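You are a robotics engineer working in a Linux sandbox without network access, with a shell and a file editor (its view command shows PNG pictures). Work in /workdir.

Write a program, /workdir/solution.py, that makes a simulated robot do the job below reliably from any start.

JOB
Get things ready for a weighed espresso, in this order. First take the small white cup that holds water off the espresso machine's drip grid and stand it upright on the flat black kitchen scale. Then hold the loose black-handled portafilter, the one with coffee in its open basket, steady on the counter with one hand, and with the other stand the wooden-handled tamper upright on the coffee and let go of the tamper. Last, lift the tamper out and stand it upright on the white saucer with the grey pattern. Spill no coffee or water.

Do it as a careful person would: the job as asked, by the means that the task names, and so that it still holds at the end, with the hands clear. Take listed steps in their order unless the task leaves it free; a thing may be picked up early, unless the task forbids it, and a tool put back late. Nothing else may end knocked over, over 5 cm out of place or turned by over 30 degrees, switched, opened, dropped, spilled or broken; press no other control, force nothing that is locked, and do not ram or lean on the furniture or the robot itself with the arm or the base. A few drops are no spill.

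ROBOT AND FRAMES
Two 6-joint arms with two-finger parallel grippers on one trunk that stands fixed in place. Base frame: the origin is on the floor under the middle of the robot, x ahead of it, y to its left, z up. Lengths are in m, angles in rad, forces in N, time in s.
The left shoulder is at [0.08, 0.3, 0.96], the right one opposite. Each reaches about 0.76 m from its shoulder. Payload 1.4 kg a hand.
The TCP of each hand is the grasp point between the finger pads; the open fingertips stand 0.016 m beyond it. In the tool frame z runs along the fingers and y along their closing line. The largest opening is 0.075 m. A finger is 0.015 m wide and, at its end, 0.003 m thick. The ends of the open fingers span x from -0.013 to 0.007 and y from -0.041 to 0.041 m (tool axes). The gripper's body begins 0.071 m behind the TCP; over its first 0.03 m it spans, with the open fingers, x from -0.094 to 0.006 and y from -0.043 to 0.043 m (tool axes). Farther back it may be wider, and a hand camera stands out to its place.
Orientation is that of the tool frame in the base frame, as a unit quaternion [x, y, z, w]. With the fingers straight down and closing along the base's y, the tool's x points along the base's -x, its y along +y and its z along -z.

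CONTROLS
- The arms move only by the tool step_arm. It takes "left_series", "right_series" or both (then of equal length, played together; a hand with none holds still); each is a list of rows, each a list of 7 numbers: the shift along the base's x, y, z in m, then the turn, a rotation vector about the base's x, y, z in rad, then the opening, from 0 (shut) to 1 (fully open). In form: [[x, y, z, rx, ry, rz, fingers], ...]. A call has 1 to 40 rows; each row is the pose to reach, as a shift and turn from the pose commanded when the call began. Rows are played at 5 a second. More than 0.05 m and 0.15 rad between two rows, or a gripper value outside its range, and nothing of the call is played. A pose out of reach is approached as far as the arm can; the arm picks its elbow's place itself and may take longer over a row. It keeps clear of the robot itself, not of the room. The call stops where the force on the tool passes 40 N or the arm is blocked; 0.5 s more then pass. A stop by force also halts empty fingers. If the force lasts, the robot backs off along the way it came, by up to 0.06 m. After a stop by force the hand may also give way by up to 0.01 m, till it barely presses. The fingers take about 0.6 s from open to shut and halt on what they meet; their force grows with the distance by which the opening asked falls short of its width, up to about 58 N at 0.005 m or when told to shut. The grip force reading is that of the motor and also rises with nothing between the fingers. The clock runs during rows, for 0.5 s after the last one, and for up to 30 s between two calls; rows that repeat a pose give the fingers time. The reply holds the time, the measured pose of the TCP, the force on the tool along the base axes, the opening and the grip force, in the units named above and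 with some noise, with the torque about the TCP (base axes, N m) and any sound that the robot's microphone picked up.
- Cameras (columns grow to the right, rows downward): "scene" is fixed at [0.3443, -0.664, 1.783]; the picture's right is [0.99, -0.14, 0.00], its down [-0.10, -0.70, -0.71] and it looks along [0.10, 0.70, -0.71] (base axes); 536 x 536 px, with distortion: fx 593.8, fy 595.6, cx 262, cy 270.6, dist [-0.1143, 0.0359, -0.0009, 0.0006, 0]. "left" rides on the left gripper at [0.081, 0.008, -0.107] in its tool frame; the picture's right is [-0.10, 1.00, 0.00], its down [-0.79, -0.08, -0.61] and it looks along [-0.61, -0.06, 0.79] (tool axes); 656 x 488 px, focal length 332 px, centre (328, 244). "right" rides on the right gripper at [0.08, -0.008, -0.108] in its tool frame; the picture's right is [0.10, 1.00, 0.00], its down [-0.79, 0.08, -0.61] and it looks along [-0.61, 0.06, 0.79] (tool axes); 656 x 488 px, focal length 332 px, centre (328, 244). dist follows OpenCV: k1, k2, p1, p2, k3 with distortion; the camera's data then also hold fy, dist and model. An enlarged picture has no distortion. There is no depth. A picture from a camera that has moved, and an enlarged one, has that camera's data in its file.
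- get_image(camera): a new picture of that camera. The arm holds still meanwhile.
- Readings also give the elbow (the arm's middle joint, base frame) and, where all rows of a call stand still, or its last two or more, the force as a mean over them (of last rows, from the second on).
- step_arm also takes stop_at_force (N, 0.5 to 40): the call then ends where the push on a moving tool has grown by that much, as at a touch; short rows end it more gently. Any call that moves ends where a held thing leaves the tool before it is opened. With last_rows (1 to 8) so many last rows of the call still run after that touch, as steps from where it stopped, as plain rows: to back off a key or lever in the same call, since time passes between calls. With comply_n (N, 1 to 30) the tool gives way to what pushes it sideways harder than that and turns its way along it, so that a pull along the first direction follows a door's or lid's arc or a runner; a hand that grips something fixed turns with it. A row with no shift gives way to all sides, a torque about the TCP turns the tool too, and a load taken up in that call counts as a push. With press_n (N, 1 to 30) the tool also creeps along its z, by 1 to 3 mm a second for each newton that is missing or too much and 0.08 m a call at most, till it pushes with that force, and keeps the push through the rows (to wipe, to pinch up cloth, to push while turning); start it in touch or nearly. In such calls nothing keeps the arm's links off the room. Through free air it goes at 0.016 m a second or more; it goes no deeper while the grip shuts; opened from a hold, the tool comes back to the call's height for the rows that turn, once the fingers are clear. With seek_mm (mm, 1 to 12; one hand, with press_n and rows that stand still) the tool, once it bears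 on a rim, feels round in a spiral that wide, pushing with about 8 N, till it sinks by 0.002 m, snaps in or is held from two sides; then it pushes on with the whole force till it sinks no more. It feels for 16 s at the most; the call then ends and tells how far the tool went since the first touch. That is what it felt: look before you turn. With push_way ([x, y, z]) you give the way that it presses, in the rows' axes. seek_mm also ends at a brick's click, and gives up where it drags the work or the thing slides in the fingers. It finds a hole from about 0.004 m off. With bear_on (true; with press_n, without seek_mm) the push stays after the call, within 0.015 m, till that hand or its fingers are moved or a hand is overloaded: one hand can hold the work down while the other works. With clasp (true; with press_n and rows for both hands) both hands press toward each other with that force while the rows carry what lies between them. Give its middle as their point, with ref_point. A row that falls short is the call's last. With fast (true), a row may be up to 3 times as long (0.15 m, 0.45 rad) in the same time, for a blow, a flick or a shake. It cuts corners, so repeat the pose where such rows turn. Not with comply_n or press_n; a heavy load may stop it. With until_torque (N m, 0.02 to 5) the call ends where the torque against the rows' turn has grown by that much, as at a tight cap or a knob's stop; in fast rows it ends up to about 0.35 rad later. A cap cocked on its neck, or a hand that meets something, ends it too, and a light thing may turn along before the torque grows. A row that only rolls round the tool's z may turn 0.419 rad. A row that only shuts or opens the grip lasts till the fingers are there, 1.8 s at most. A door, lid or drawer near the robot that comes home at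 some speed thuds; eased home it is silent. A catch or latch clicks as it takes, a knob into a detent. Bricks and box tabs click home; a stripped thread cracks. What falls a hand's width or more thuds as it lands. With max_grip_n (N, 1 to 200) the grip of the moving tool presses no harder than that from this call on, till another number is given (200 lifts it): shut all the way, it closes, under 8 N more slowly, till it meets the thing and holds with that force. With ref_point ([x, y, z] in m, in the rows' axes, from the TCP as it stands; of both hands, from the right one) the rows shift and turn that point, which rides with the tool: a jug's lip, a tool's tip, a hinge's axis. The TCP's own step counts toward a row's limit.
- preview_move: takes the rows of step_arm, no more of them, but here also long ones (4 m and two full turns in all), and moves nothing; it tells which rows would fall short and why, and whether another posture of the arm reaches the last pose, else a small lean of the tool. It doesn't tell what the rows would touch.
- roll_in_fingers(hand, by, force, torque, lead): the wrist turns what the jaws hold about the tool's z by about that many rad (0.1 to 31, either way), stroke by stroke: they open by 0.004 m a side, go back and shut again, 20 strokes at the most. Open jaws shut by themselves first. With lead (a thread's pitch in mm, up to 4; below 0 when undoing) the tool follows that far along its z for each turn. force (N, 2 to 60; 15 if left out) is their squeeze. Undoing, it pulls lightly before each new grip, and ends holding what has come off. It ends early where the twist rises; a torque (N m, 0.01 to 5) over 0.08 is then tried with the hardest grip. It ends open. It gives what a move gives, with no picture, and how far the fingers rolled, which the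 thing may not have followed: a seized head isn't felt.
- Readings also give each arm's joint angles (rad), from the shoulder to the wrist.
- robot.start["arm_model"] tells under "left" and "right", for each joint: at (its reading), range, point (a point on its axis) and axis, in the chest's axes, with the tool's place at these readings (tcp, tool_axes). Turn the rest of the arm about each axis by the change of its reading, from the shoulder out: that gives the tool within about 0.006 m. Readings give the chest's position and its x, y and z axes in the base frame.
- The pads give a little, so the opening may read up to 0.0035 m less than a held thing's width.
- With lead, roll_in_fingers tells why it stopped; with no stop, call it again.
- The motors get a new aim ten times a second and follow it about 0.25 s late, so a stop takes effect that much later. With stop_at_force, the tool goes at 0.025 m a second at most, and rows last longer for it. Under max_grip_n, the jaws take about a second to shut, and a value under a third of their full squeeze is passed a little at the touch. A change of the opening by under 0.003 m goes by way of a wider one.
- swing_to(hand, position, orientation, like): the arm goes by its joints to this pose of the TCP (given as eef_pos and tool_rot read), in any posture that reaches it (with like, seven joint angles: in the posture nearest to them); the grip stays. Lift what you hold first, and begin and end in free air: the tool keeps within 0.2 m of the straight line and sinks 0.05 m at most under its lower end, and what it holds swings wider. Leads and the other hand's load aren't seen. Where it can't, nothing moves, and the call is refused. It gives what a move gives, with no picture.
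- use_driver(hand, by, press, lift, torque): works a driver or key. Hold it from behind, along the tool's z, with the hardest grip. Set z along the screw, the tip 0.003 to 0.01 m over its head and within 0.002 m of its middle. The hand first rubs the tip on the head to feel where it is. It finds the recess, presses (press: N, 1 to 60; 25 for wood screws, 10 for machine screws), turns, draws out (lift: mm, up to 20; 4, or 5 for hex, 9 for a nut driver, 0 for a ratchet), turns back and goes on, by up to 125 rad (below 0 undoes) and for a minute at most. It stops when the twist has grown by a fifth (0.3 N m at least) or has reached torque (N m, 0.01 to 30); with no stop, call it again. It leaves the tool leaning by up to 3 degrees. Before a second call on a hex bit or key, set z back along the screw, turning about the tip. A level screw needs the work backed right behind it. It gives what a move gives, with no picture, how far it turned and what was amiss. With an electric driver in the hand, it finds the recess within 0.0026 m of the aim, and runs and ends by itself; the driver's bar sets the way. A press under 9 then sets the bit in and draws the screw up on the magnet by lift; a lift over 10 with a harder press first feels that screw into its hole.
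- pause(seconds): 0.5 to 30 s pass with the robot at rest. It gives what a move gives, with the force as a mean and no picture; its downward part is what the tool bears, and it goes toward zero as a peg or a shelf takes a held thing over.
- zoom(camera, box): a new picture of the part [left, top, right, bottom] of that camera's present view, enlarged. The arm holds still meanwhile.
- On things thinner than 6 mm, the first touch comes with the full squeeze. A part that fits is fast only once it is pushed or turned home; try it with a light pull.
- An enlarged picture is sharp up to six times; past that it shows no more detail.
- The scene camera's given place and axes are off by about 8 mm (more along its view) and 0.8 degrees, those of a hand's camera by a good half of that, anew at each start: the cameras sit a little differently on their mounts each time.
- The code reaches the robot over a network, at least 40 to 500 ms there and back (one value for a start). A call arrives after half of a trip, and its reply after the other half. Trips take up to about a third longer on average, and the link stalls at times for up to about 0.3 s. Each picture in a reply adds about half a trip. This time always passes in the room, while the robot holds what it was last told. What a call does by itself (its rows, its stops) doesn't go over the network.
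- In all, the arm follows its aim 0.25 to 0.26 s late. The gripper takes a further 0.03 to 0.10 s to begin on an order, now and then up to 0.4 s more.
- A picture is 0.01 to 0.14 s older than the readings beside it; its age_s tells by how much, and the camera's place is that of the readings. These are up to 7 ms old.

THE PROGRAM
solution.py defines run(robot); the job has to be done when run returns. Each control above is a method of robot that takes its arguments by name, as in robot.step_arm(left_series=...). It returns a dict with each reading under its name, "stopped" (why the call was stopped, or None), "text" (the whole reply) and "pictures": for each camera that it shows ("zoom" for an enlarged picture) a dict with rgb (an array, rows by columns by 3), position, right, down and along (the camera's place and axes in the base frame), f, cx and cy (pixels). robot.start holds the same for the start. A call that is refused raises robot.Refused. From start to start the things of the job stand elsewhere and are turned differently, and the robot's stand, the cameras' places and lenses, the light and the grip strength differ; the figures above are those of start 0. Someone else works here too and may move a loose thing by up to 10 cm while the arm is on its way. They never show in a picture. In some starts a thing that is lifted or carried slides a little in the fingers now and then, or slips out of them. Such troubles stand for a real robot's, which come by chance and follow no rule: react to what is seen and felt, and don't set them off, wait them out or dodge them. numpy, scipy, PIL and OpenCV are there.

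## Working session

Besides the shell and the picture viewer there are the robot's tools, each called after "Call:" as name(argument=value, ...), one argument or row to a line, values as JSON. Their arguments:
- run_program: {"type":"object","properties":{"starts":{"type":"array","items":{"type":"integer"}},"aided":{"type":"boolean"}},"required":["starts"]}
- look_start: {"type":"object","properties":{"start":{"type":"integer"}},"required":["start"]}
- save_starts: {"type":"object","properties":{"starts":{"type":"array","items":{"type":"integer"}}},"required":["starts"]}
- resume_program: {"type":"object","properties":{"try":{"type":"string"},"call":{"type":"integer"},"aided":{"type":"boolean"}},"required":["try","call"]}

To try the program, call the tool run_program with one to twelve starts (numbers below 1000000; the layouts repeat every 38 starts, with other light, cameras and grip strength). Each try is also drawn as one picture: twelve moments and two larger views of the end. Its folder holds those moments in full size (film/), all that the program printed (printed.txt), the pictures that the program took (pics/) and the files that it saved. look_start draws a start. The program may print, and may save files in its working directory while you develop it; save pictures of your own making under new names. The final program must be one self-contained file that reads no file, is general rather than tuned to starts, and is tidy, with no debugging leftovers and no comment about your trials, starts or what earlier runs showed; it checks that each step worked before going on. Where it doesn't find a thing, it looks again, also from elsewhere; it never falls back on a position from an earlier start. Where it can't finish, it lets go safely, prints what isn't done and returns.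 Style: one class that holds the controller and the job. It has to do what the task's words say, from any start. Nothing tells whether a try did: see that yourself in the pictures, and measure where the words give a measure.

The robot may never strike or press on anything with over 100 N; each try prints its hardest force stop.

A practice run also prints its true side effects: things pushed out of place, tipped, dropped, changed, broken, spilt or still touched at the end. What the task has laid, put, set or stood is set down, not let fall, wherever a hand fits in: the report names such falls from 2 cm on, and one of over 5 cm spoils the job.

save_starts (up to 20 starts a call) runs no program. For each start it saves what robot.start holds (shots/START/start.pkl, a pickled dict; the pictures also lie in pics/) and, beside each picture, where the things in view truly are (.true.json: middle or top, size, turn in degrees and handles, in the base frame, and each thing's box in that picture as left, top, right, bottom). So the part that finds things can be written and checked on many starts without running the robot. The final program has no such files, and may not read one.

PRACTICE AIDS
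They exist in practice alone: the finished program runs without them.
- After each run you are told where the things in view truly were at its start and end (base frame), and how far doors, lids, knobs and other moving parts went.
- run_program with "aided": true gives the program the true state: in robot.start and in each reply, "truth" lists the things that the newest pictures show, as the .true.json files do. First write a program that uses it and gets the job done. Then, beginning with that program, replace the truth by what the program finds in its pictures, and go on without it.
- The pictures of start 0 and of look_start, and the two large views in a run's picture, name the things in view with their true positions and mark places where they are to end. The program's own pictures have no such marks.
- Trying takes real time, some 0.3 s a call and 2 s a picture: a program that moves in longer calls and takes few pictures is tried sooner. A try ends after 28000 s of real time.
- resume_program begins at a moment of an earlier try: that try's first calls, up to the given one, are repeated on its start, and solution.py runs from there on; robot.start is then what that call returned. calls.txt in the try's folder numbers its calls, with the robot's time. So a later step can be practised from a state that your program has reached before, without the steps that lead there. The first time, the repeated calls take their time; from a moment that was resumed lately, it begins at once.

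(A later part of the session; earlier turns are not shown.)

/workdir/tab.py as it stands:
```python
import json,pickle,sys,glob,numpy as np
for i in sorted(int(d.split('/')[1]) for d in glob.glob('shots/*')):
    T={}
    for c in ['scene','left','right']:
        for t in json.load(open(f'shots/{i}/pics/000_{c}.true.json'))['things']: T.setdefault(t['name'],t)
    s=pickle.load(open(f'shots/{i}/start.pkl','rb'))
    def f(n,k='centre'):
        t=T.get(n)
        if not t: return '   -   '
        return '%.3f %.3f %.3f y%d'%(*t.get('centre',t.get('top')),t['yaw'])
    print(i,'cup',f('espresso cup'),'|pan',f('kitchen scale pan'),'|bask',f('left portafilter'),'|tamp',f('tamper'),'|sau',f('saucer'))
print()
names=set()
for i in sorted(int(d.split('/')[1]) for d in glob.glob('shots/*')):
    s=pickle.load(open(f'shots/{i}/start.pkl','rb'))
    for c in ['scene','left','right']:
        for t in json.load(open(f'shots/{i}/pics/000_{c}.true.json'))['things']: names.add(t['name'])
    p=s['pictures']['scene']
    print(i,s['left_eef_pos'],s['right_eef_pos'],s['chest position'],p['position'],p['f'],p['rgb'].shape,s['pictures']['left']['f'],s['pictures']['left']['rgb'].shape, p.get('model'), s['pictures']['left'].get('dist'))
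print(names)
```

```bash
cd /workdir; python3 tab.py | sed -n '21,38p;60,80p'; python3 - <<'E'
import json,glob
seen=set()
for f in sorted(glob.glob('shots/*/pics/*.true.json')):
    for t in json.load(open(f))['things']:
        if t['name'] not in seen:
            seen.add(t['name']); print(f,t)
E
```

```text
20 cup 0.772 0.137 1.032 y-98 |pan 0.478 0.180 0.923 y-90 |bask 0.536 -0.110 0.955 y-90 |tamp 0.483 0.007 0.948 y-169 |sau 0.365 -0.240 0.913 y89
21 cup 0.772 0.137 1.032 y-98 |pan 0.478 0.180 0.923 y-90 |bask 0.548 -0.111 0.955 y-58 |tamp 0.437 -0.003 0.948 y118 |sau 0.521 -0.356 0.913 y-98
22 cup 0.772 0.137 1.032 y-98 |pan 0.478 0.180 0.923 y-90 |bask 0.444 -0.105 0.955 y85 |tamp 0.440 0.050 0.948 y95 |sau 0.448 -0.388 0.913 y123
23 cup 0.772 0.337 1.032 y-98 |pan 0.478 0.380 0.923 y-90 |bask 0.492 0.008 0.955 y94 |tamp 0.488 0.177 0.948 y88 |sau 0.438 -0.178 0.913 y18
24 cup 0.772 0.337 1.032 y-98 |pan 0.478 0.380 0.923 y-90 |bask 0.481 0.100 0.955 y-90 |tamp 0.495 0.224 0.948 y-63 |sau 0.536 -0.065 0.913 y-174
25 cup 0.772 0.337 1.032 y-98 |pan 0.478 0.380 0.923 y-90 |bask 0.480 0.077 0.955 y-91 |tamp 0.510 0.205 0.948 y-99 |sau 0.492 -0.052 0.913 y94
26 cup 0.772 0.237 1.032 y-98 |pan 0.478 0.280 0.923 y-90 |bask 0.540 -0.008 0.955 y-90 |tamp 0.386 0.116 0.948 y79 |sau 0.537 -0.181 0.913 y25
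27 cup 0.772 0.237 1.032 y-98 |pan 0.478 0.280 0.923 y-90 |bask 0.428 -0.036 0.955 y106 |tamp 0.416 0.143 0.948 y179 |sau 0.541 -0.245 0.913 y-52
28 cup 0.772 0.187 1.032 y-98 |pan 0.478 0.230 0.923 y-90 |bask 0.529 -0.052 0.955 y-84 |tamp 0.490 0.054 0.948 y110 |sau 0.483 -0.316 0.913 y113
29 cup 0.772 -0.063 1.032 y-98 |pan 0.478 -0.020 0.923 y-90 |bask 0.386 -0.303 0.955 y74 |tamp 0.413 -0.198 0.948 y-129 |sau 0.454 -0.474 0.913 y93
30 cup 0.772 0.137 1.032 y-98 |pan 0.478 0.180 0.923 y-90 |bask 0.503 -0.093 0.955 y86 |tamp 0.394 -0.092 0.948 y35 |sau 0.462 -0.231 0.913 y-174
31 cup 0.772 0.337 1.032 y-98 |pan 0.478 0.380 0.923 y-90 |bask 0.481 0.100 0.955 y-90 |tamp 0.402 0.232 0.948 y31 |sau 0.427 -0.153 0.913 y-44
32 cup 0.772 0.337 1.032 y-98 |pan 0.478 0.380 0.923 y-90 |bask 0.548 0.076 0.955 y-96 |tamp 0.421 0.240 0.948 y169 |sau 0.417 -0.098 0.913 y-36
33 cup 0.822 0.187 1.032 y-98 |pan 0.528 0.230 0.923 y-90 |bask 0.541 -0.096 0.955 y103 |tamp 0.444 0.081 0.948 y-132 |sau 0.528 -0.241 0.913 y98
34 cup 0.772 0.137 1.032 y-98 |pan 0.478 0.180 0.923 y-90 |bask 0.481 -0.100 0.955 y-90 |tamp 0.350 0.004 0.948 y-47 |sau 0.485 -0.362 0.913 y66
35 cup 0.772 0.237 1.032 y-98 |pan 0.478 0.280 0.923 y-90 |bask 0.487 -0.020 0.955 y-95 |tamp 0.400 0.142 0.948 y-112 |sau 0.422 -0.263 0.913 y48
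36 cup 0.772 -0.163 1.032 y-98 |pan 0.478 -0.120 0.923 y-90 |bask 0.480 -0.386 0.955 y80 |tamp 0.370 -0.283 0.948 y-19 |sau 0.525 -0.556 0.913 y-110
37 cup 0.772 0.337 1.032 y-98 |pan 0.478 0.380 0.923 y-90 |bask 0.539 0.074 0.955 y-68 |tamp 0.526 0.238 0.948 y-170 |sau 0.458 -0.128 0.913 y-141
20 [0.306, 0.3002, 1.0332] [0.2367, -0.4637, 1.0349] [-0.0001, -0.0001, 0.9599] [ 0.5154 -0.8085  1.5942] 606.5 (536, 536, 3) 332.1 (488, 656, 3) radial None
21 [0.3058, 0.2999, 1.0331] [0.2373, -0.4633, 1.0345] [-0.0001, -0.0001, 0.9601] [ 0.1148 -0.5982  1.7352] 418.3 (536, 536, 3) 332.1 (488, 656, 3) radial None
22 [0.3065, 0.3021, 1.0332] [0.2369, -0.4612, 1.0337] [0.0, -0.0, 0.96] [ 0.4848 -0.9629  2.0028] 648.1 (536, 536, 3) 332.1 (488, 656, 3) radial None
23 [0.3057, 0.3004, 1.0328] [0.2376, -0.4626, 1.0347] [0.0001, -0.0001, 0.9599] [ 0.4552 -0.7402  1.7254] 579.7 (536, 536, 3) 332.1 (488, 656, 3) radial None
24 [0.3054, 0.299, 1.0333] [0.2377, -0.4614, 1.0343] [-0.0001, -0.0001, 0.96] [0.689  0.6033 1.854 ] 545.7 (536, 536, 3) 332.1 (488, 656, 3) radial None
25 [0.3066, 0.3005, 1.0301] [0.2414, -0.4668, 1.0343] [0.0001, 0.0, 0.9601] [ 0.2303 -0.6737  1.7475] 648.1 (536, 536, 3) 332.1 (488, 656, 3) radial None
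26 [0.3088, 0.2999, 1.0331] [0.2366, -0.4627, 1.0345] [-0.0, 0.0, 0.96] [0.8283 0.4324 1.7924] 522.6 (536, 536, 3) 332.1 (488, 656, 3) radial None
27 [0.3058, 0.3014, 1.0334] [0.2393, -0.4627, 1.0348] [0.0, 0.0002, 0.9601] [1.0102 0.2167 1.8066] 513.1 (536, 536, 3) 332.1 (488, 656, 3) radial None
28 [0.3055, 0.302, 1.0329] [0.2369, -0.4629, 1.0344] [-0.0001, 0.0001, 0.96] [0.519  0.9431 1.8536] 648.1 (536, 536, 3) 332.1 (488, 656, 3) radial None
29 [0.3061, 0.3014, 1.0322] [0.2369, -0.464, 1.0346] [-0.0001, 0.0001, 0.96] [0.4753 0.4527 1.7979] 500.3 (536, 536, 3) 332.1 (488, 656, 3) radial None
30 [0.3032, 0.2999, 1.0327] [0.2366, -0.4626, 1.0342] [0.0001, 0.0, 0.9601] [0.5164 0.4478 1.8202] 455.9 (536, 536, 3) 332.1 (488, 656, 3) radial None
31 [0.3053, 0.2979, 1.0328] [0.2378, -0.461, 1.0337] [-0.0001, -0.0, 0.96] [0.8685 0.5851 1.7633] 494.4 (536, 536, 3) 332.1 (488, 656, 3) radial None
32 [0.3057, 0.2982, 1.0332] [0.2402, -0.4656, 1.0348] [-0.0003, -0.0, 0.96] [0.9003 0.7421 2.1028] 648.1 (536, 536, 3) 332.1 (488, 656, 3) radial None
33 [0.3065, 0.3001, 0.8843] [0.3031, -0.3023, 0.8845] [0.0, -0.0001, 0.9601] [0.6942 0.6885 1.6167] 516.7 (536, 536, 3) 332.1 (488, 656, 3) radial None
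34 [0.3068, 0.2979, 1.0331] [0.2369, -0.4625, 1.0345] [-0.0001, -0.0001, 0.96] [0.723  0.4316 1.7683] 512.7 (536, 536, 3) 332.1 (488, 656, 3) radial None
35 [0.3054, 0.3003, 1.0327] [0.2358, -0.46, 1.0339] [0.0, -0.0, 0.96] [0.8977 0.3479 1.8163] 473.5 (536, 536, 3) 332.1 (488, 656, 3) radial None
36 [0.3058, 0.2982, 1.0335] [0.2364, -0.4627, 1.0346] [0.0, 0.0, 0.9599] [ 0.4573 -0.8218  1.7911] 498.3 (536, 536, 3) 332.1 (488, 656, 3) radial None
37 [0.3058, 0.2981, 1.033] [0.2377, -0.4608, 1.0339] [0.0002, -0.0, 0.9599] [0.4318 0.6116 1.8563] 465.4 (536, 536, 3) 332.1 (488, 656, 3) radial None
{'tamper', 'kitchen scale pan', 'tea towel', 'dosing cup', 'saucer', 'cleaning cupboard door', 'left portafilter', 'espresso cup', 'wooden tray', 'kitchen scale tare button', 'portafilter', 'paper cup', 'kitchen scale', 'grinder brush', 'dry rag', 'top barista drawers barista drawer', 'steel milk jug'}
shots/0/pics/000_left.true.json {'name': 'espresso cup', 'centre': [0.772, 0.237, 1.032], 'size': [0.084, 0.063, 0.053], 'yaw': -98.0, 'tilt': 0, 'foot_top_z': [1.005, 1.058]}
shots/0/pics/000_left.true.json {'name': 'kitchen scale pan', 'top': [0.478, 0.28, 0.923], 'size': [0.146, 0.14], 'yaw': -90.0}
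shots/0/pics/000_left.true.json {'name': 'portafilter', 'centre': [0.581, 0.0, 0.938], 'size': [0.085, 0.211, 0.073], 'yaw': 92.0, 'tilt': 2, 'foot_top_z': [0.899, 0.978], 'handles': [[0.617, 0.001, 0.934]], 'box': [30, 354, 170, 445]}
shots/0/pics/000_left.true.json {'name': 'tamper', 'centre': [0.452, 0.105, 0.948], 'size': [0.057, 0.057, 0.086], 'yaw': 127.0, 'tilt': 0, 'foot_top_z': [0.905, 0.991], 'box': [136, 280, 168, 308]}
shots/0/pics/000_left.true.json {'name': 'left portafilter', 'top': [0.51, -0.002, 0.955], 'size': [0.042, 0.042], 'yaw': 92.0}
shots/0/pics/000_left.true.json {'name': 'saucer', 'centre': [0.446, -0.167, 0.913], 'size': [0.12, 0.118, 0.016], 'yaw': 158.0, 'tilt': 0, 'foot_top_z': [0.905, 0.921]}
shots/0/pics/000_left.true.json {'name': 'kitchen scale tare button', 'centre': [0.374, 0.225, 0.924], 'handles': [[0.374, 0.225, 0.926]], 'moves': 'slides', 'axis': [0.0, 0.0, -1.0], 'now': -0.0, 'shut_open': [0.0, 0.002], 'box': [254, 220, 264, 239]}
shots/0/pics/000_left.true.json {'name': 'kitchen scale', 'centre': [0.46, 0.28, 0.914], 'size': [0.17, 0.22, 0.018], 'yaw': -90.0, 'tilt': 0, 'foot_top_z': [0.905, 0.923], 'box': [214, 172, 432, 371]}
shots/0/pics/000_left.true.json {'name': 'steel milk jug', 'centre': [0.598, -0.43, 0.96], 'size': [0.125, 0.086, 0.11], 'yaw': -95.0, 'tilt': 0, 'foot_top_z': [0.905, 1.015], 'handles': [[0.593, -0.491, 0.975]]}
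shots/0/pics/000_left.true.json {'name': 'dry rag', 'centre': [0.668, 0.131, 0.917], 'corners': [[0.729, 0.077, 0.909], [0.728, 0.196, 0.916], [0.591, 0.169, 0.915], [0.616, 0.067, 0.932]], 'top_z': 0.939, 'own_corners': [[0.611, 0.19, 0.908], [0.607, 0.18, 0.914], [0.591, 0.169, 0.915], [0.612, 0.189, 0.924]], 'lies_open': 0.29, 'box': [254, 378, 299, 400]}
shots/1/pics/000_left.true.json {'name': 'tea towel', 'centre': [0.425, 0.561, 0.908], 'corners': [[0.508, 0.452, 0.906], [0.511, 0.671, 0.906], [0.342, 0.668, 0.906], [0.339, 0.449, 0.906]], 'top_z': 0.919, 'own_corners': [[0.339, 0.449, 0.906], [0.346, 0.448, 0.908], [0.344, 0.457, 0.909], [0.342, 0.458, 0.911]], 'lies_open': 0.26, 'box': [501, 128, 656, 293]}
shots/1/pics/000_left.true.json {'name': 'top barista drawers barista drawer', 'centre': [0.55, 0.38, 0.779], 'handles': [[0.305, 0.38, 0.797]], 'moves': 'slides', 'axis': [-1.0, 0.0, 0.0], 'now': 0.0, 'shut_open': [0.0, 0.475], 'box': [136, 42, 656, 129]}
shots/10/pics/000_left.true.json {'name': 'dosing cup', 'centre': [0.6, -0.58, 0.935], 'size': [0.057, 0.056, 0.06], 'yaw': -90.0, 'tilt': 0, 'foot_top_z': [0.905, 0.965]}
shots/13/pics/000_left.true.json {'name': 'paper cup', 'centre': [0.37, -0.82, 0.961], 'size': [0.09, 0.088, 0.112], 'yaw': -90.0, 'tilt': 0, 'foot_top_z': [0.905, 1.017]}
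shots/13/pics/000_left.true.json {'name': 'grinder brush', 'centre': [0.585, -0.64, 0.914], 'size': [0.19, 0.018, 0.018], 'yaw': -87.0, 'tilt': 0, 'foot_top_z': [0.905, 0.923], 'handles': [[0.583, -0.61, 0.914]]}
shots/17/pics/000_left.true.json {'name': 'wooden tray', 'centre': [0.7, 0.23, 0.925], 'size': [0.36, 0.26, 0.04], 'yaw': 0.0, 'tilt': 0, 'foot_top_z': [0.905, 0.945], 'handles': [[0.525, 0.23, 0.941], [0.874, 0.23, 0.941]], 'box': [243, 329, 403, 422]}
shots/33/pics/000_left.true.json {'name': 'cleaning cupboard door', 'centre': [0.402, -0.475, 0.511], 'handles': [[0.355, -0.628, 0.747]], 'moves': 'turns', 'axis': [0.0, 0.0, -1.0], 'pivot': [0.393, -0.275, 0.509], 'now': 0.0, 'shut_open': [0.0, 108.0], 'box': [0, 126, 108, 195]}
```

```bash
cd /workdir; cat > solution.py <<'E'
import numpy as np, os, sys, time
def proj(p,P):
    d=np.array(P)-p['position']; x=d@p['right']/(d@p['along']); y=d@p['down']/(d@p['along'])
    k=p.get('dist',[0]*5); r2=x*x+y*y; s=1+k[0]*r2+k[1]*r2*r2
    return np.array([p['cx']+p['f']*x*s,p['cy']+p.get('fy',p['f'])*y*s])
def run(robot):
    print(os.getcwd(), os.listdir('.'), os.path.exists('/workdir/tab.py'), sys.version, os.cpu_count())
    print([a for a in dir(robot) if not a.startswith('_')])
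    s=robot.start
    print(s.keys())
    T={t['name']:t for t in (s['truth'] if isinstance(s['truth'],list) else s['truth']['things'])}
    p=s['pictures']['scene']
    for P,h in [(np.array(T['espresso cup']['centre'])+[0,0,.03],60),(T['portafilter']['centre'],65),(T['tamper']['centre'],45),(s['pictures']['left']['position']+[0.05,0,0],90)]:
        u,v=proj(p,P)
        r=robot.zoom(camera='scene',box=[int(u-h),int(v-h),int(u+h),int(v+h)])
        z=r['pictures']['zoom']
        print({k:(v if k!='rgb' else v.shape) for k,v in z.items()}, r.get('time'))
    print(r.keys()); print(r['text'])
    r=robot.get_image(camera='left'); print(r.keys(), r['text'])
    r=robot.step_arm(left_series=[[0,0,.02*i,0,0,0,1] for i in range(1,6)])
    print(r.keys(), r['pictures'].keys(), r['text'])
    r=robot.preview_move(left_series=[[0.6,0,0,0,0,0,1]])
    print(r.keys(), r['text'])
E
```

```text
(no output)
```

Call:
run_program(
  starts=[0,5,10],
  aided=true,
)

```text
start 0: the program ran to its end; ended at 2 s after 7 calls; force stops 0; side effects: none; picture: runs/004_start0/film.png
truly, at the start (base frame, m): espresso cup middle [0.772, 0.237, 1.032], turned -98.0 degrees; kitchen scale pan top [0.478, 0.28, 0.923], turned -90.0 degrees; portafilter middle [0.581, 0.0, 0.938], turned 92.0 degrees; tamper middle [0.452, 0.105, 0.948], turned 127.0 degrees; left portafilter top [0.51, -0.002, 0.955], turned 92.0 degrees; saucer middle [0.446, -0.167, 0.913], turned 158.0 degrees; kitchen scale tare button middle [0.374, 0.225, 0.924], slid to -0.0 (shut 0.0, open 0.002); kitchen scale middle [0.46, 0.28, 0.914], turned -90.0 degrees; steel milk jug middle [0.598, -0.43, 0.96], turned -95.0 degrees; dry rag middle [0.668, 0.131, 0.917], its own corners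 [[0.611, 0.19, 0.908], [0.607, 0.18, 0.914], [0.591, 0.169, 0.915], [0.612, 0.189, 0.924]], 29% lying open
truly, at the end (base frame, m): espresso cup middle [0.772, 0.237, 1.032], turned -98.0 degrees; kitchen scale pan top [0.478, 0.28, 0.923], turned -90.0 degrees; portafilter middle [0.581, 0.0, 0.938], turned 92.0 degrees; tamper middle [0.452, 0.105, 0.948], turned 127.0 degrees; left portafilter top [0.51, -0.002, 0.955], turned 92.0 degrees; saucer middle [0.446, -0.167, 0.913], turned 158.0 degrees; kitchen scale tare button middle [0.374, 0.225, 0.924], slid to -0.0 (shut 0.0, open 0.002); kitchen scale middle [0.46, 0.28, 0.914], turned -90.0 degrees; steel milk jug middle [0.598, -0.43, 0.96], turned -95.0 degrees; dry rag middle [0.668, 0.131, 0.917], its own corners [[0.611, 0.19, 0.908], [0.607, 0.18, 0.914], [0.591, 0.169, 0.915], [0.612, 0.189, 0.924]], 29% lying open
truly, parts that move: kitchen scale tare button slides from 0 (shut) to 2 (open) mm: -0 at the start, -0 to -0 on the way, -0 at the end
(536, 536, 3)} None
{'position': array([ 0.3443, -0.664 ,  1.783 ]), 'right': array([ 0.9896, -0.1436,  0.    ]), 'down': array([-0.1017, -0.7007, -0.7062]), 'along': array([ 0.1014,  0.6988, -0.7081]), 'f': 3528.9, 'cx': 286.0, 'cy': 146.7, 'age_s': 0.04, 'rgb': (536, 536, 3)} None
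{'position': array([ 0.3443, -0.664 ,  1.783 ]), 'right': array([ 0.9896, -0.1436,  0.    ]), 'down': array([-0.1017, -0.7007, -0.7062]), 'along': array([ 0.1014,  0.6988, -0.7081]), 'f': 1717.9, 'cx': 587.9, 'cy': 608.9, 'age_s': 0.023, 'rgb': (536, 536, 3)} None
dict_keys(['stopped', 'text', '2.89 times; it has an f, cx and cy of its own', 'truth', 'pictures'])
2.89 times; it has an f, cx and cy of its own
dict_keys(['stopped', 'text', 'taken', 'truth', 'pictures']) taken
dict_keys(['stopped', 'text', 'time', 'left_eef_pos', 'left_tool_rot', 'left_contact_force', 'left_wrist_torque', 'left_gripper_width', 'left_grasp_force', 'left_joint angles', 'left_elbow', 'left hand out of reach, approached as far as the arm can', 'right_eef_pos', 'right_tool_rot', 'right_contact_force', 'right_wrist_torque', 'right_gripper_width', 'right_grasp_force', 'right_joint angles', 'right_elbow', "left joints allow a turn about the tool's z of", 'chest position', 'chest axes', 'truth', 'pictures']) dict_keys([]) time: 1.6
left_eef_pos: [0.3192, 0.3021, 1.0406]
left_tool_rot: [0.001, 0.999, 0.004, 0.035]
left_contact_force: [-4.2, -0.2, -4.4]
left_wrist_torque: [0.01, -0.23, 0.02]
left_gripper_width: 0.0751
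left_grasp_force: 0.2
left_joint angles: [-0.003, 0.08, 0.0, 1.489, 1.501, 1.578, -0.003]
left_elbow: [0.101, 0.2999, 1.223]
left hand out of reach, approached as far as the arm can: row 1 (row 1: joint 4 at its end (1 is at the shoulder); short by 0.011 m and 0.0 rad)
right_eef_pos: [0.2363, -0.4633, 1.0346]
right_tool_rot: [0.002, 1.0, -0.005, -0.001]
right_contact_force: [-0.9, 0.6, 0.6]
right_wrist_torque: [-0.02, -0.01, 0.0]
right_gripper_width: 0.0751
right_grasp_force: 0.0
right_joint angles: [-0.632, 0.024, 0.0, 1.585, 1.529, 1.581, -0.628]
right_elbow: [0.081, -0.3149, 1.2239]
left joints allow a turn about the tool's z of: [2.094, -2.094]
chest position: [0.0001, 0.0001, 0.9599]
chest axes: [[1.0, 0.0, 0.0], [0.0, 1.0, 0.0], [0.0, 0.0, 1.0]]
dict_keys(['stopped', 'text', 'left hand would fall short', 'truth', 'pictures']) left hand would fall short: row 1 (row 1: joint 4 at its end (1 is at the shoulder); short by 0.575 m and 0.0 rad; no clear posture reaches the last pose from here)

start 5: the program ran to its end; ended at 5 s after 7 calls; force stops 0; side effects: none; picture: runs/004_start5/film.png
truly, at the start (base frame, m): espresso cup middle [0.772, 0.137, 1.032], turned -98.0 degrees; kitchen scale pan top [0.478, 0.18, 0.923], turned -90.0 degrees; portafilter middle [0.447, -0.102, 0.938], turned -92.0 degrees; tamper middle [0.346, 0.039, 0.948], turned 71.0 degrees; left portafilter top [0.518, -0.105, 0.955], turned -92.0 degrees; saucer middle [0.528, -0.325, 0.913], turned 20.0 degrees; kitchen scale tare button middle [0.374, 0.125, 0.924], slid to -0.0 (shut 0.0, open 0.002); kitchen scale middle [0.46, 0.18, 0.914], turned -90.0 degrees; steel milk jug middle [0.598, -0.53, 0.96], turned -95.0 degrees; dosing cup middle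 [0.6, -0.68, 0.935], turned -90.0 degrees; top barista drawers barista drawer middle [0.55, 0.58, 0.779], slid to 0.0 (shut 0.0, open 0.475)
truly, at the end (base frame, m): espresso cup middle [0.772, 0.137, 1.032], turned -98.0 degrees; kitchen scale pan top [0.478, 0.18, 0.923], turned -90.0 degrees; portafilter middle [0.447, -0.102, 0.938], turned -92.0 degrees; tamper middle [0.346, 0.039, 0.948], turned 71.0 degrees; left portafilter top [0.518, -0.105, 0.955], turned -92.0 degrees; saucer middle [0.528, -0.325, 0.913], turned 20.0 degrees; kitchen scale tare button middle [0.374, 0.125, 0.924], slid to -0.0 (shut 0.0, open 0.002); kitchen scale middle [0.46, 0.18, 0.914], turned -90.0 degrees; steel milk jug middle [0.598, -0.53, 0.96], turned -95.0 degrees; dosing cup middle [0.6, -0.68, 0.935], turned -90.0 degrees; top barista drawers barista drawer middle [0.55, 0.58, 0.779], slid to 0.0 (shut 0.0, open 0.475)
truly, parts that move: kitchen scale tare button slides from 0 (shut) to 2 (open) mm: -0 at the start, -0 to -0 on the way, -0 at the end; top barista drawers barista drawer slides from 0 (shut) to 475 (open) mm: 0 at the start, 0 to 0 on the way, 0 at the end
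.1, 'rgb': (536, 536, 3)} None
{'position': array([ 0.0512, -0.5406,  1.7432]), 'right': array([ 0.812 , -0.5837,  0.    ]), 'down': array([-0.4522, -0.6291, -0.6322]), 'along': array([ 0.369 ,  0.5134, -0.7748]), 'f': 2434.2, 'cx': 506.4, 'cy': 259.2, 'age_s': 0.072, 'rgb': (536, 536, 3)} None
{'position': array([ 0.0512, -0.5406,  1.7432]), 'right': array([ 0.812 , -0.5837,  0.    ]), 'down': array([-0.4522, -0.6291, -0.6322]), 'along': array([ 0.369 ,  0.5134, -0.7748]), 'f': 1145.0, 'cx': 647.3, 'cy': 575.9, 'age_s': 0.07, 'rgb': (536, 536, 3)} None
dict_keys(['stopped', 'text', '2.78 times; it has an f, cx and cy of its own', 'truth', 'pictures'])
2.78 times; it has an f, cx and cy of its own
dict_keys(['stopped', 'text', 'taken', 'truth', 'pictures']) taken
dict_keys(['stopped', 'text', 'time', 'left_eef_pos', 'left_tool_rot', 'left_contact_force', 'left_wrist_torque', 'left_gripper_width', 'left_grasp_force', 'left_joint angles', 'left_elbow', 'left hand out of reach, approached as far as the arm can', 'right_eef_pos', 'right_tool_rot', 'right_contact_force', 'right_wrist_torque', 'right_gripper_width', 'right_grasp_force', 'right_joint angles', 'right_elbow', "left joints allow a turn about the tool's z of", 'chest position', 'chest axes', 'truth', 'pictures']) dict_keys([]) time: 4.1
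left_eef_pos: [0.3033, 0.3025, 1.0332]
left_tool_rot: [0.0, 1.0, 0.003, -0.004]
left_contact_force: [-0.1, 0.2, -0.1]
left_wrist_torque: [0.0, -0.04, 0.02]
left_gripper_width: 0.075
left_grasp_force: 0.1
left_joint angles: [-0.005, 0.084, 0.0, 1.527, 1.539, 1.576, -0.005]
left_elbow: [0.102, 0.2999, 1.223]
left hand out of reach, approached as far as the arm can: row 1 (row 1: joint 4 at its end (1 is at the shoulder); short by 0.02 m and 0.0 rad)
right_eef_pos: [0.237, -0.4623, 1.0347]
right_tool_rot: [0.001, 1.0, -0.004, -0.001]
right_contact_force: [-0.2, -0.1, 0.3]
right_wrist_torque: [0.01, -0.03, -0.04]
right_gripper_width: 0.075
right_grasp_force: 0.1
right_joint angles: [-0.63, 0.024, 0.0, 1.585, 1.531, 1.578, -0.628]
right_elbow: [0.0811, -0.3149, 1.224]
left joints allow a turn about the tool's z of: [1.571, -1.571]
chest position: [0.0, -0.0001, 0.96]
chest axes: [[1.0, 0.0, 0.0], [0.0, 1.0, 0.0], [0.0, 0.0, 1.0]]
dict_keys(['stopped', 'text', 'left hand would fall short', 'truth', 'pictures']) left hand would fall short: row 1 (row 1: joint 4 at its end (1 is at the shoulder); short by 0.588 m and 0.0 rad; no clear posture reaches the last pose from here)

start 10: the program ran to its end; ended at 4 s after 7 calls; force stops 0; side effects: none; picture: runs/004_start10/film.png
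truly, at the start (base frame, m): espresso cup middle [0.772, 0.237, 1.032], turned -98.0 degrees; kitchen scale pan top [0.478, 0.28, 0.923], turned -90.0 degrees; portafilter middle [0.444, -0.001, 0.938], turned -98.0 degrees; tamper middle [0.406, 0.141, 0.948], turned -79.0 degrees; left portafilter top [0.514, -0.011, 0.955], turned -98.0 degrees; saucer middle [0.531, -0.151, 0.913], turned -163.0 degrees; kitchen scale tare button middle [0.374, 0.225, 0.924], slid to -0.0 (shut 0.0, open 0.002); kitchen scale middle [0.46, 0.28, 0.914], turned -90.0 degrees; steel milk jug middle [0.598, -0.43, 0.96], turned -95.0 degrees; dosing cup middle [0.6, -0.58, 0.935], turned -90.0 degrees; dry rag middle [0.668, 0.131, 0.917], its own corners [[0.611, 0.19, 0.908], [0.607, 0.18, 0.914], [0.591, 0.169, 0.915], [0.612, 0.189, 0.924]], 29% lying open
truly, at the end (base frame, m): espresso cup middle [0.772, 0.237, 1.032], turned -98.0 degrees; kitchen scale pan top [0.478, 0.28, 0.923], turned -90.0 degrees; portafilter middle [0.444, -0.001, 0.938], turned -98.0 degrees; tamper middle [0.406, 0.141, 0.948], turned -79.0 degrees; left portafilter top [0.514, -0.011, 0.955], turned -98.0 degrees; saucer middle [0.531, -0.151, 0.913], turned -163.0 degrees; kitchen scale tare button middle [0.374, 0.225, 0.924], slid to -0.0 (shut 0.0, open 0.002); kitchen scale middle [0.46, 0.28, 0.914], turned -90.0 degrees; steel milk jug middle [0.598, -0.43, 0.96], turned -95.0 degrees; dosing cup middle [0.6, -0.58, 0.935], turned -90.0 degrees; dry rag middle [0.668, 0.131, 0.917], its own corners [[0.611, 0.19, 0.908], [0.607, 0.18, 0.914], [0.591, 0.169, 0.915], [0.612, 0.189, 0.924]], 29% lying open
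truly, parts that move: kitchen scale tare button slides from 0 (shut) to 2 (open) mm: -0 at the start, -0 to -0 on the way, -0 at the end
: 0.087, 'rgb': (536, 536, 3)} None
{'position': array([0.5252, 0.7433, 1.5598]), 'right': array([-1.    ,  0.0071,  0.    ]), 'down': array([ 0.0045,  0.6323, -0.7747]), 'along': array([-0.0055, -0.7747, -0.6324]), 'f': 2586.1, 'cx': -76.4, 'cy': -13.1, 'age_s': 0.073, 'rgb': (536, 536, 3)} None
{'position': array([0.5252, 0.7433, 1.5598]), 'right': array([-1.    ,  0.0071,  0.    ]), 'down': array([ 0.0045,  0.6323, -0.7747]), 'along': array([-0.0055, -0.7747, -0.6324]), 'f': 1222.7, 'cx': -245.9, 'cy': 169.6, 'age_s': 0.085, 'rgb': (536, 536, 3)} None
dict_keys(['stopped', 'text', '2.78 times; it has an f, cx and cy of its own', 'truth', 'pictures'])
2.78 times; it has an f, cx and cy of its own
dict_keys(['stopped', 'text', 'taken', 'truth', 'pictures']) taken
dict_keys(['stopped', 'text', 'time', 'left_eef_pos', 'left_tool_rot', 'left_contact_force', 'left_wrist_torque', 'left_gripper_width', 'left_grasp_force', 'left_joint angles', 'left_elbow', 'left hand out of reach, approached as far as the arm can', 'right_eef_pos', 'right_tool_rot', 'right_contact_force', 'right_wrist_torque', 'right_gripper_width', 'right_grasp_force', 'right_joint angles', 'right_elbow', "left joints allow a turn about the tool's z of", 'chest position', 'chest axes', 'truth', 'pictures']) dict_keys([]) time: 3.6
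left_eef_pos: [0.3027, 0.3, 1.0326]
left_tool_rot: [0.005, 1.0, 0.003, -0.008]
left_contact_force: [-0.3, -0.1, 0.1]
left_wrist_torque: [-0.02, 0.0, 0.0]
left_gripper_width: 0.075
left_grasp_force: 0.0
left_joint angles: [0.005, 0.087, 0.0, 1.527, 1.543, 1.578, -0.005]
left_elbow: [0.1029, 0.3001, 1.223]
left hand out of reach, approached as far as the arm can: row 1 (row 1: joint 4 at its end (1 is at the shoulder); short by 0.019 m and 0.0 rad)
right_eef_pos: [0.2369, -0.4621, 1.0347]
right_tool_rot: [0.002, 1.0, -0.004, -0.001]
right_contact_force: [-0.4, -0.5, 0.0]
right_wrist_torque: [-0.02, -0.01, -0.01]
right_gripper_width: 0.075
right_grasp_force: 0.1
right_joint angles: [-0.63, 0.024, 0.0, 1.585, 1.531, 1.578, -0.627]
right_elbow: [0.0811, -0.315, 1.224]
left joints allow a turn about the tool's z of: [0.0, 0.0]
chest position: [-0.0001, -0.0002, 0.9601]
chest axes: [[1.0, 0.0, 0.0], [0.0, 1.0, 0.0], [0.0, 0.0, 1.0]]
dict_keys(['stopped', 'text', 'left hand would fall short', 'truth', 'pictures']) left hand would fall short: row 1 (row 1: joint 4 at its end (1 is at the shoulder); short by 0.6 m and 0.0 rad; no clear posture reaches the last pose from here)
```

```bash
cd /workdir; head -c 1500 runs/004_start0/printed.txt; ls runs/004_start0 runs/004_start0/*/; cat runs/004_start0/calls.txt; cat > mont.py <<'E'
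import sys
from PIL import Image
def mont(files,out,cols=3,scale=1.0):
    ims=[Image.open(f).convert('RGB') if isinstance(f,str) else Image.fromarray(f) for f in files]
    w=int(max(i.width for i in ims)*scale); h=int(max(i.height for i in ims)*scale)
    rows=(len(ims)+cols-1)//cols
    W=Image.new('RGB',(w*cols,h*rows))
    for k,im in enumerate(ims):
        if scale!=1: im=im.resize((int(im.width*scale),int(im.height*scale)),Image.LANCZOS)
        W.paste(im,(k%cols*w,k//cols*h))
    W.save(out)
if __name__=='__main__':
    mont(sys.argv[4:],sys.argv[1],int(sys.argv[2]),float(sys.argv[3]))
E
python3 mont.py /tmp/a.png 4 0.75 runs/004_start0/pics/*zoom*.png runs/004_start5/pics/*zoom*.png runs/004_start10/pics/*zoom*.png
```

```text
/workdir/runs/004_start0 ['.link', 'solution.py', 'printed.txt', 'pics'] True 3.13.15 (main, Aug  5 2026, 12:25:43) [GCC 15.3.0] 2
['Refused', 'start']
dict_keys(['stopped', 'text', 'time', 'left_eef_pos', 'left_tool_rot', 'left_contact_force', 'left_wrist_torque', 'left_gripper_width', 'left_grasp_force', 'left_joint angles', 'left_elbow', 'right_eef_pos', 'right_tool_rot', 'right_contact_force', 'right_wrist_torque', 'right_gripper_width', 'right_grasp_force', 'right_joint angles', 'right_elbow', 'chest position', 'chest axes', 'truth', 'pictures', 'arm_model'])
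{'position': array([ 0.3443, -0.664 ,  1.783 ]), 'right': array([ 0.9896, -0.1436,  0.    ]), 'down': array([-0.1017, -0.7007, -0.7062]), 'along': array([ 0.1014,  0.6988, -0.7081]), 'f': 2571.5, 'cx': -373.2, 'cy': 634.7, 'age_s': 0.024, 'rgb': (536, 536, 3)} None
{'position': array([ 0.3443, -0.664 ,  1.783 ]), 'right': array([ 0.9896, -0.1436,  0.    ]), 'down': array([-0.1017, -0.7007, -0.7062]), 'along': array([ 0.1014,  0.6988, -0.7081]), 'f': 2419.2, 'cx': -40.9, 'cy': 27.8, 'age_s': 0.024, 'rgb': (536, 536, 3)} None
{'position': array([ 0.3443, -0.664 ,  1.783 ]), 'right': array([ 0.9896, -0.1436,  0.    ]), 'down': array([-0.1017, -0.7007, -0.7062]), 'along': array([ 0.1014,  0.6988, -0.7081]), 'f': 3528.9, 'cx': 286.0, 'cy': 146.7, 'age_s': 0.04, 'rgb': (536, 536, 3)} None
{'position': array([ 0.3443, -0.664 ,  1.783 ]), 'right': array([ 0.9896, -0.1436,  0.    ]), 'down': array([-0.1017, -0.7007, -0.7062]runs/004_start0:
calls.txt
film
film.png
pics
printed.txt
solution.py

runs/004_start0/film/:
00_0s.png
01_0s.png
02_0s.png
03_0s.png
04_0s.png
05_0s.png
06_2s.png
07_2s.png
08_2s.png
09_2s.png
10_2s.png
11_2s.png

runs/004_start0/pics/:
000_left.json
000_left.png
000_right.json
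000_right.png
000_scene.json
000_scene.png
001_zoom.json
001_zoom.png
002_zoom.json
002_zoom.png
003_zoom.json
003_zoom.png
004_zoom.json
004_zoom.png
005_left.json
005_left.png
1 0.1 s zoom
2 0.3 s zoom
3 0.4 s zoom
4 0.6 s zoom
5 0.7 s get_image
6 1.6 s step_arm
7 1.7 s preview_move
```

View /tmp/a.png

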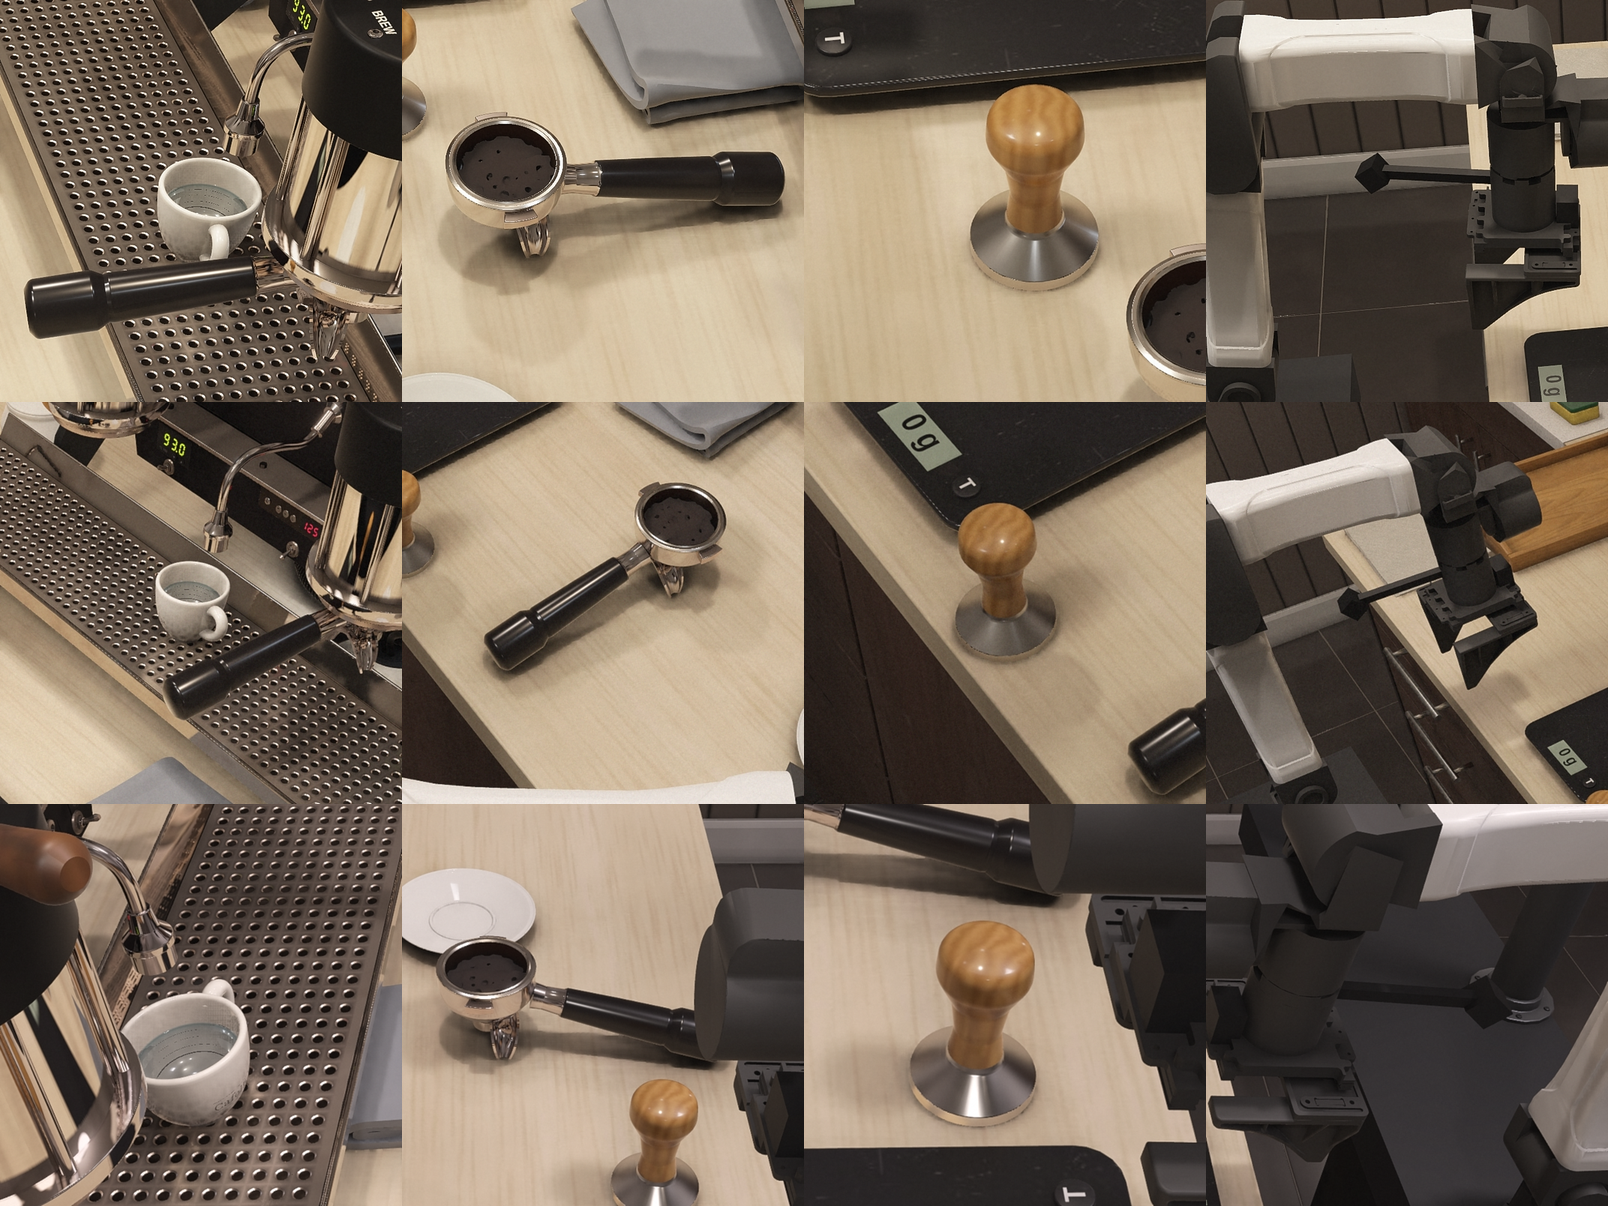

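```bash
cd /workdir; mkdir -p dev; cat > dev/kin.py <<'E'
import numpy as np
from scipy.spatial.transform import Rotation as Rot
UP,FORE,BEND,L56,L6T,OFF=0.264,0.2523,0.2404,0.074,0.1663,0.044
LO=np.array([-2.583,-1.5359,0.035,-1.5359,0.035,-2.0595]); HI=np.array([3.0194,2.0595,3.054,1.5359,3.1067,2.0595])
SIDE={'left':1,'right':-1}
def tool(yaw,pitch,roll=0.):
    "pitch below horizontal; camera underneath at roll 0"
    z=np.array([np.cos(yaw)*np.cos(pitch),np.sin(yaw)*np.cos(pitch),-np.sin(pitch)])
    y=np.array([-np.sin(yaw),np.cos(yaw),0]); x=np.cross(y,z)
    return np.c_[x,y,z]@Rot.from_rotvec([0,0,roll]).as_matrix()
def fk(h,q):
    s=SIDE[h]; az=-s*q[0]; e=np.array([np.cos(az),np.sin(az),0]); Z=np.array([0,0,1.])
    d=lambda a: e*np.sin(a)+Z*np.cos(a)
    S=np.array([0.06,0.3*s,0.96])+0.02*e
    E=S+UP*d(q[1]); W=E+FORE*d(q[1]+q[2]-BEND); a=q[1]+q[2]+q[3]
    W6=W+L56*d(a)
    R=tool(az,a-np.pi/2)@Rot.from_rotvec([-s*(q[4]-np.pi/2),0,0]).as_matrix()@Rot.from_rotvec([0,0,-s*q[5]]).as_matrix()
    return W6+L6T*R[:,2]+OFF*R[:,0],R,(S,E,W,W6)
def ik(h,p,R):
    s=SIDE[h]; W6=p-L6T*R[:,2]-OFF*R[:,0]; v=W6-np.array([0.06,0.3*s,0.96])
    az=np.arctan2(v[1],v[0]); e=np.array([np.cos(az),np.sin(az),0]); z=R[:,2]
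    a=np.arctan2(z@e,z[2])
    if a<-np.pi/2: a+=2*np.pi
    r=np.hypot(v[0],v[1])-0.02-L56*np.sin(a); zz=v[2]-L56*np.cos(a); D=np.hypot(r,zz)
    c=(D*D-UP*UP-FORE*FORE)/(2*UP*FORE)
    b=np.arccos(np.clip(c,-1,1))
    q1=np.arctan2(r,zz)-np.arctan2(FORE*np.sin(b),UP+FORE*np.cos(b)); q2=b+BEND
    M=tool(az,a-np.pi/2).T@R
    rx=np.arctan2(-M[1,2],M[2,2]); rz=np.arctan2(-M[0,1],M[0,0])
    q=np.array([-s*az,q1,q2,a-q1-q2,np.pi/2-s*rx,-s*rz])
    return q,min((q-LO).min(),(HI-q).min()),UP+FORE-D
E
cat > /tmp/t.py <<'E'
import sys; sys.path.insert(0,'/workdir/dev')
from kin import *
import pickle
np.set_printoptions(precision=4,suppress=True,linewidth=150)
for i in [0,33]:
    s=pickle.load(open(f'/workdir/shots/{i}/start.pkl','rb'))
    for h in SIDE:
        q=np.delete(s['arm_model'][h]['at'],2); p,R,_=fk(h,q)
        Rr=Rot.from_quat(s[h+'_tool_rot']).as_matrix()
        print(q,p-s[h+'_eef_pos'],Rot.from_matrix(R.T@Rr).as_rotvec(),ik(h,p,R)[0]-q)
for cup in [(0.7735,y+0.0104) for y in [.337,.237,.187,.137,-.063,-.163,-.363]]+[(.8235,.197)]:
    out=[]
    for h in SIDE:
        best=None
        for pitch in np.arange(-20,40,1.):
            for yaw in np.arange(-60,61,2.):
                q,m,sl=ik(h,np.array([*cup,1.045]),tool(np.radians(yaw),np.radians(pitch)))
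                if m>0 and sl>0: best=(pitch,yaw)
        out.append(best)
    print(cup,out)
E
python3 /tmp/t.py
```

```text
[-0.0016  0.0805  1.5232  1.4977  1.5779 -0.0037] [ 0.     -0.0001  0.0003] [-0.0007  0.0003  0.0001] [ 0. -0.  0.  0.  0.  0.]
[-0.6322  0.0237  1.5839  1.5293  1.5807 -0.6278] [ 0.0002 -0.      0.0001] [-0.0008 -0.      0.0016] [-0. -0.  0. -0.  0. -0.]
[ 0.0052  0.1384  2.0652  0.9332  1.5781 -0.0042] [0.0002 0.     0.0002] [ 0.0013 -0.0013 -0.0014] [-0.  0.  0. -0.  0. -0.]
[-0.0051  0.1394  2.0672  0.9454  1.5762 -0.0061] [-0.0001 -0.0001 -0.0001] [ 0.0006 -0.0005 -0.0009] [-0.  0.  0.  0.  0. -0.]
(0.7735, 0.34740000000000004) [(np.float64(16.0), np.float64(12.0)), None]
(0.7735, 0.24739999999999998) [(np.float64(16.0), np.float64(2.0)), None]
(0.7735, 0.1974) [(np.float64(15.0), np.float64(-8.0)), None]
(0.7735, 0.1474) [(np.float64(12.0), np.float64(-8.0)), None]
(0.7735, -0.0526) [None, (np.float64(2.0), np.float64(24.0))]
(0.7735, -0.1526) [None, (np.float64(12.0), np.float64(18.0))]
(0.7735, -0.35259999999999997) [None, (np.float64(16.0), np.float64(2.0))]
(0.8235, 0.197) [(np.float64(-7.0), np.float64(-6.0)), None]
```

```bash
cd /workdir; cat > dev/lib.py <<'E'
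import numpy as np, pickle, sys
from kin import *
np.set_printoptions(precision=4,suppress=True,linewidth=170)
D=np.radians
def proj(p,P):
    d=np.atleast_2d(P)-p['position']; z=d@p['along']; x=d@p['right']/z; y=d@p['down']/z
    k=p.get('dist',[0]*5); r2=x*x+y*y; s=1+k[0]*r2+k[1]*r2*r2
    return np.squeeze(np.c_[p['cx']+p['f']*x*s,p['cy']+p.get('fy',p['f'])*y*s])
class Bot:
    def __init__(s,robot):
        s.r=robot; s.st=dict(robot.start); s.grip={h:min(1,s.st[h+'_gripper_width']/.075) for h in SIDE}
        s.T={}; s.note(robot.start); s.logf=open('log.txt','w'); s.rec=[]; s.n=0
    def note(s,r):
        s.st.update(r)
        for t in r.get('truth',[]) or []: s.T[t['name']]=t
        return r
    def log(s,*a): print(*a,file=s.logf,flush=True)
    def pose(s,h): return np.array(s.st[h+'_eef_pos']),Rot.from_quat(s.st[h+'_tool_rot']).as_matrix()
    def q(s,h): return np.delete(s.st[h+'_joint angles'],2)
    def rows(s,h,rows,**k):
        r=s.note(s.r.step_arm(**{h+'_series':[[float(v) for v in x] for x in rows]},**k))
        ex=[f'{a}: {r[a]}' for a in r if ' ' in a and 'joint angles' not in a and 'chest' not in a and 'joints allow' not in a]
        if r['stopped'] or ex: s.log('  !',r['stopped'],ex)
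        return r
    def rel(s,h,d,w=(0,0,0),step=.02,turn=.1,hold=1,**k):
        d=np.array(d,float); w=np.array(w,float)
        n=int(min(38,max(1,np.ceil(np.linalg.norm(d)/step),np.ceil(np.linalg.norm(w)/turn))))
        return s.rows(h,[[*(d*min(1,i/n)),*(w*min(1,i/n)),s.grip[h]] for i in range(1,n+1+hold)],**k)
    def line(s,h,p,R=None,it=1,**k):
        for _ in range(it):
            p0,R0=s.pose(h)
            r=s.rel(h,np.array(p)-p0,(0,0,0) if R is None else Rot.from_matrix(R@R0.T).as_rotvec(),**k)
        return r
    def joint(s,h,p,R):
        q1,m,sl=ik(h,np.array(p),R)
        if m<0 or sl<0: s.log('  unreachable',h,p,m,sl,q1)
        q0=s.q(h); n=int(min(38,max(2,np.ceil(np.abs(q1-q0).sum()/.13))))
        p0,R0,_=fk(h,q0); rows=[]
        for i in range(1,n+2):
            a,B,_=fk(h,q0+(q1-q0)*min(1,i/n)); rows.append([*(a-p0),*Rot.from_matrix(B@R0.T).as_rotvec(),s.grip[h]])
        return s.rows(h,rows)
    def hand(s,h,g,n=3,**k):
        s.grip[h]=g; return s.rows(h,[[0]*6+[g]]*n,**k)
    def show(s,h,tag=''):
        p,R=s.pose(h); z=R[:,2]
        s.log(tag,h,'t',s.st['time'],'p',p,'pitch %.1f yaw %.1f roll %.1f'%(np.degrees(-np.arcsin(z[2])),np.degrees(np.arctan2(-R[0,1],R[1,1])),np.degrees(np.arcsin(R[2,1]))),'F',s.st[h+'_contact_force'],'w',s.st[h+'_gripper_width'],'g',s.st[h+'_grasp_force'])
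    def pic(s,c,tag='',box=None):
        r=s.note(s.r.get_image(camera=c) if box is None else s.r.zoom(camera=c,box=[int(v) for v in box]))
        p=r['pictures'][c if box is None else 'zoom']
        s.rec.append(dict(tag=tag,cam=c,box=box,pic=p,truth=r.get('truth'),st={k:v for k,v in s.st.items() if k not in('pictures','truth','text')}))
        return p
    def zoomat(s,c,P,half,tag='',p=None):
        p=p or s.r.start['pictures'][c]; u,v=proj(p,np.array(P)); H,W=p['rgb'].shape[:2]; hx=half*W/H
        u=np.clip(u,hx,W-hx); v=np.clip(v,half,H-half)
        return s.pic(c,tag,[u-hx,v-half,u+hx,v+half])
    def save(s): pickle.dump(s.rec,open('rec.pkl','wb'))
E
cat > solution.py <<'E'
import sys; sys.path.insert(0,'/workdir/dev')
from lib import *
def run(robot):
    b=Bot(robot); h='left'
    cup=np.array(b.T['espresso cup']['centre'])+[.0015,.0104,0]
    for p,yaw,pitch in [((.42,.25,1.15),0,55),((.45,.15,1.08),-25,55),((.45,.05,1.08),-35,45),((.55,.25,1.15),0,30),((.62,.27,1.15),-10,20),((.68,.27,1.08),-15,10)]:
        b.joint(h,p,tool(D(yaw),D(pitch))); b.show(h,f'{p} {yaw} {pitch}')
        b.line(h,p,tool(D(yaw),D(pitch))); b.show(h,'   again')
        b.pic(h); b.pic('scene')
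    b.joint(h,(.5,.2,1.1),tool(D(-10),D(45))); b.show(h)
    for ax in range(3):
        for sg in [1]*6+[-1]*9:
            p0=b.pose(h)[0]; d=np.zeros(3); d[ax]=.002*sg; b.rel(h,d,hold=0); b.log(ax,sg,(b.pose(h)[0]-p0)*1000,b.st[h+'_contact_force'])
    b.save()
E
```

```text
(no output)
```

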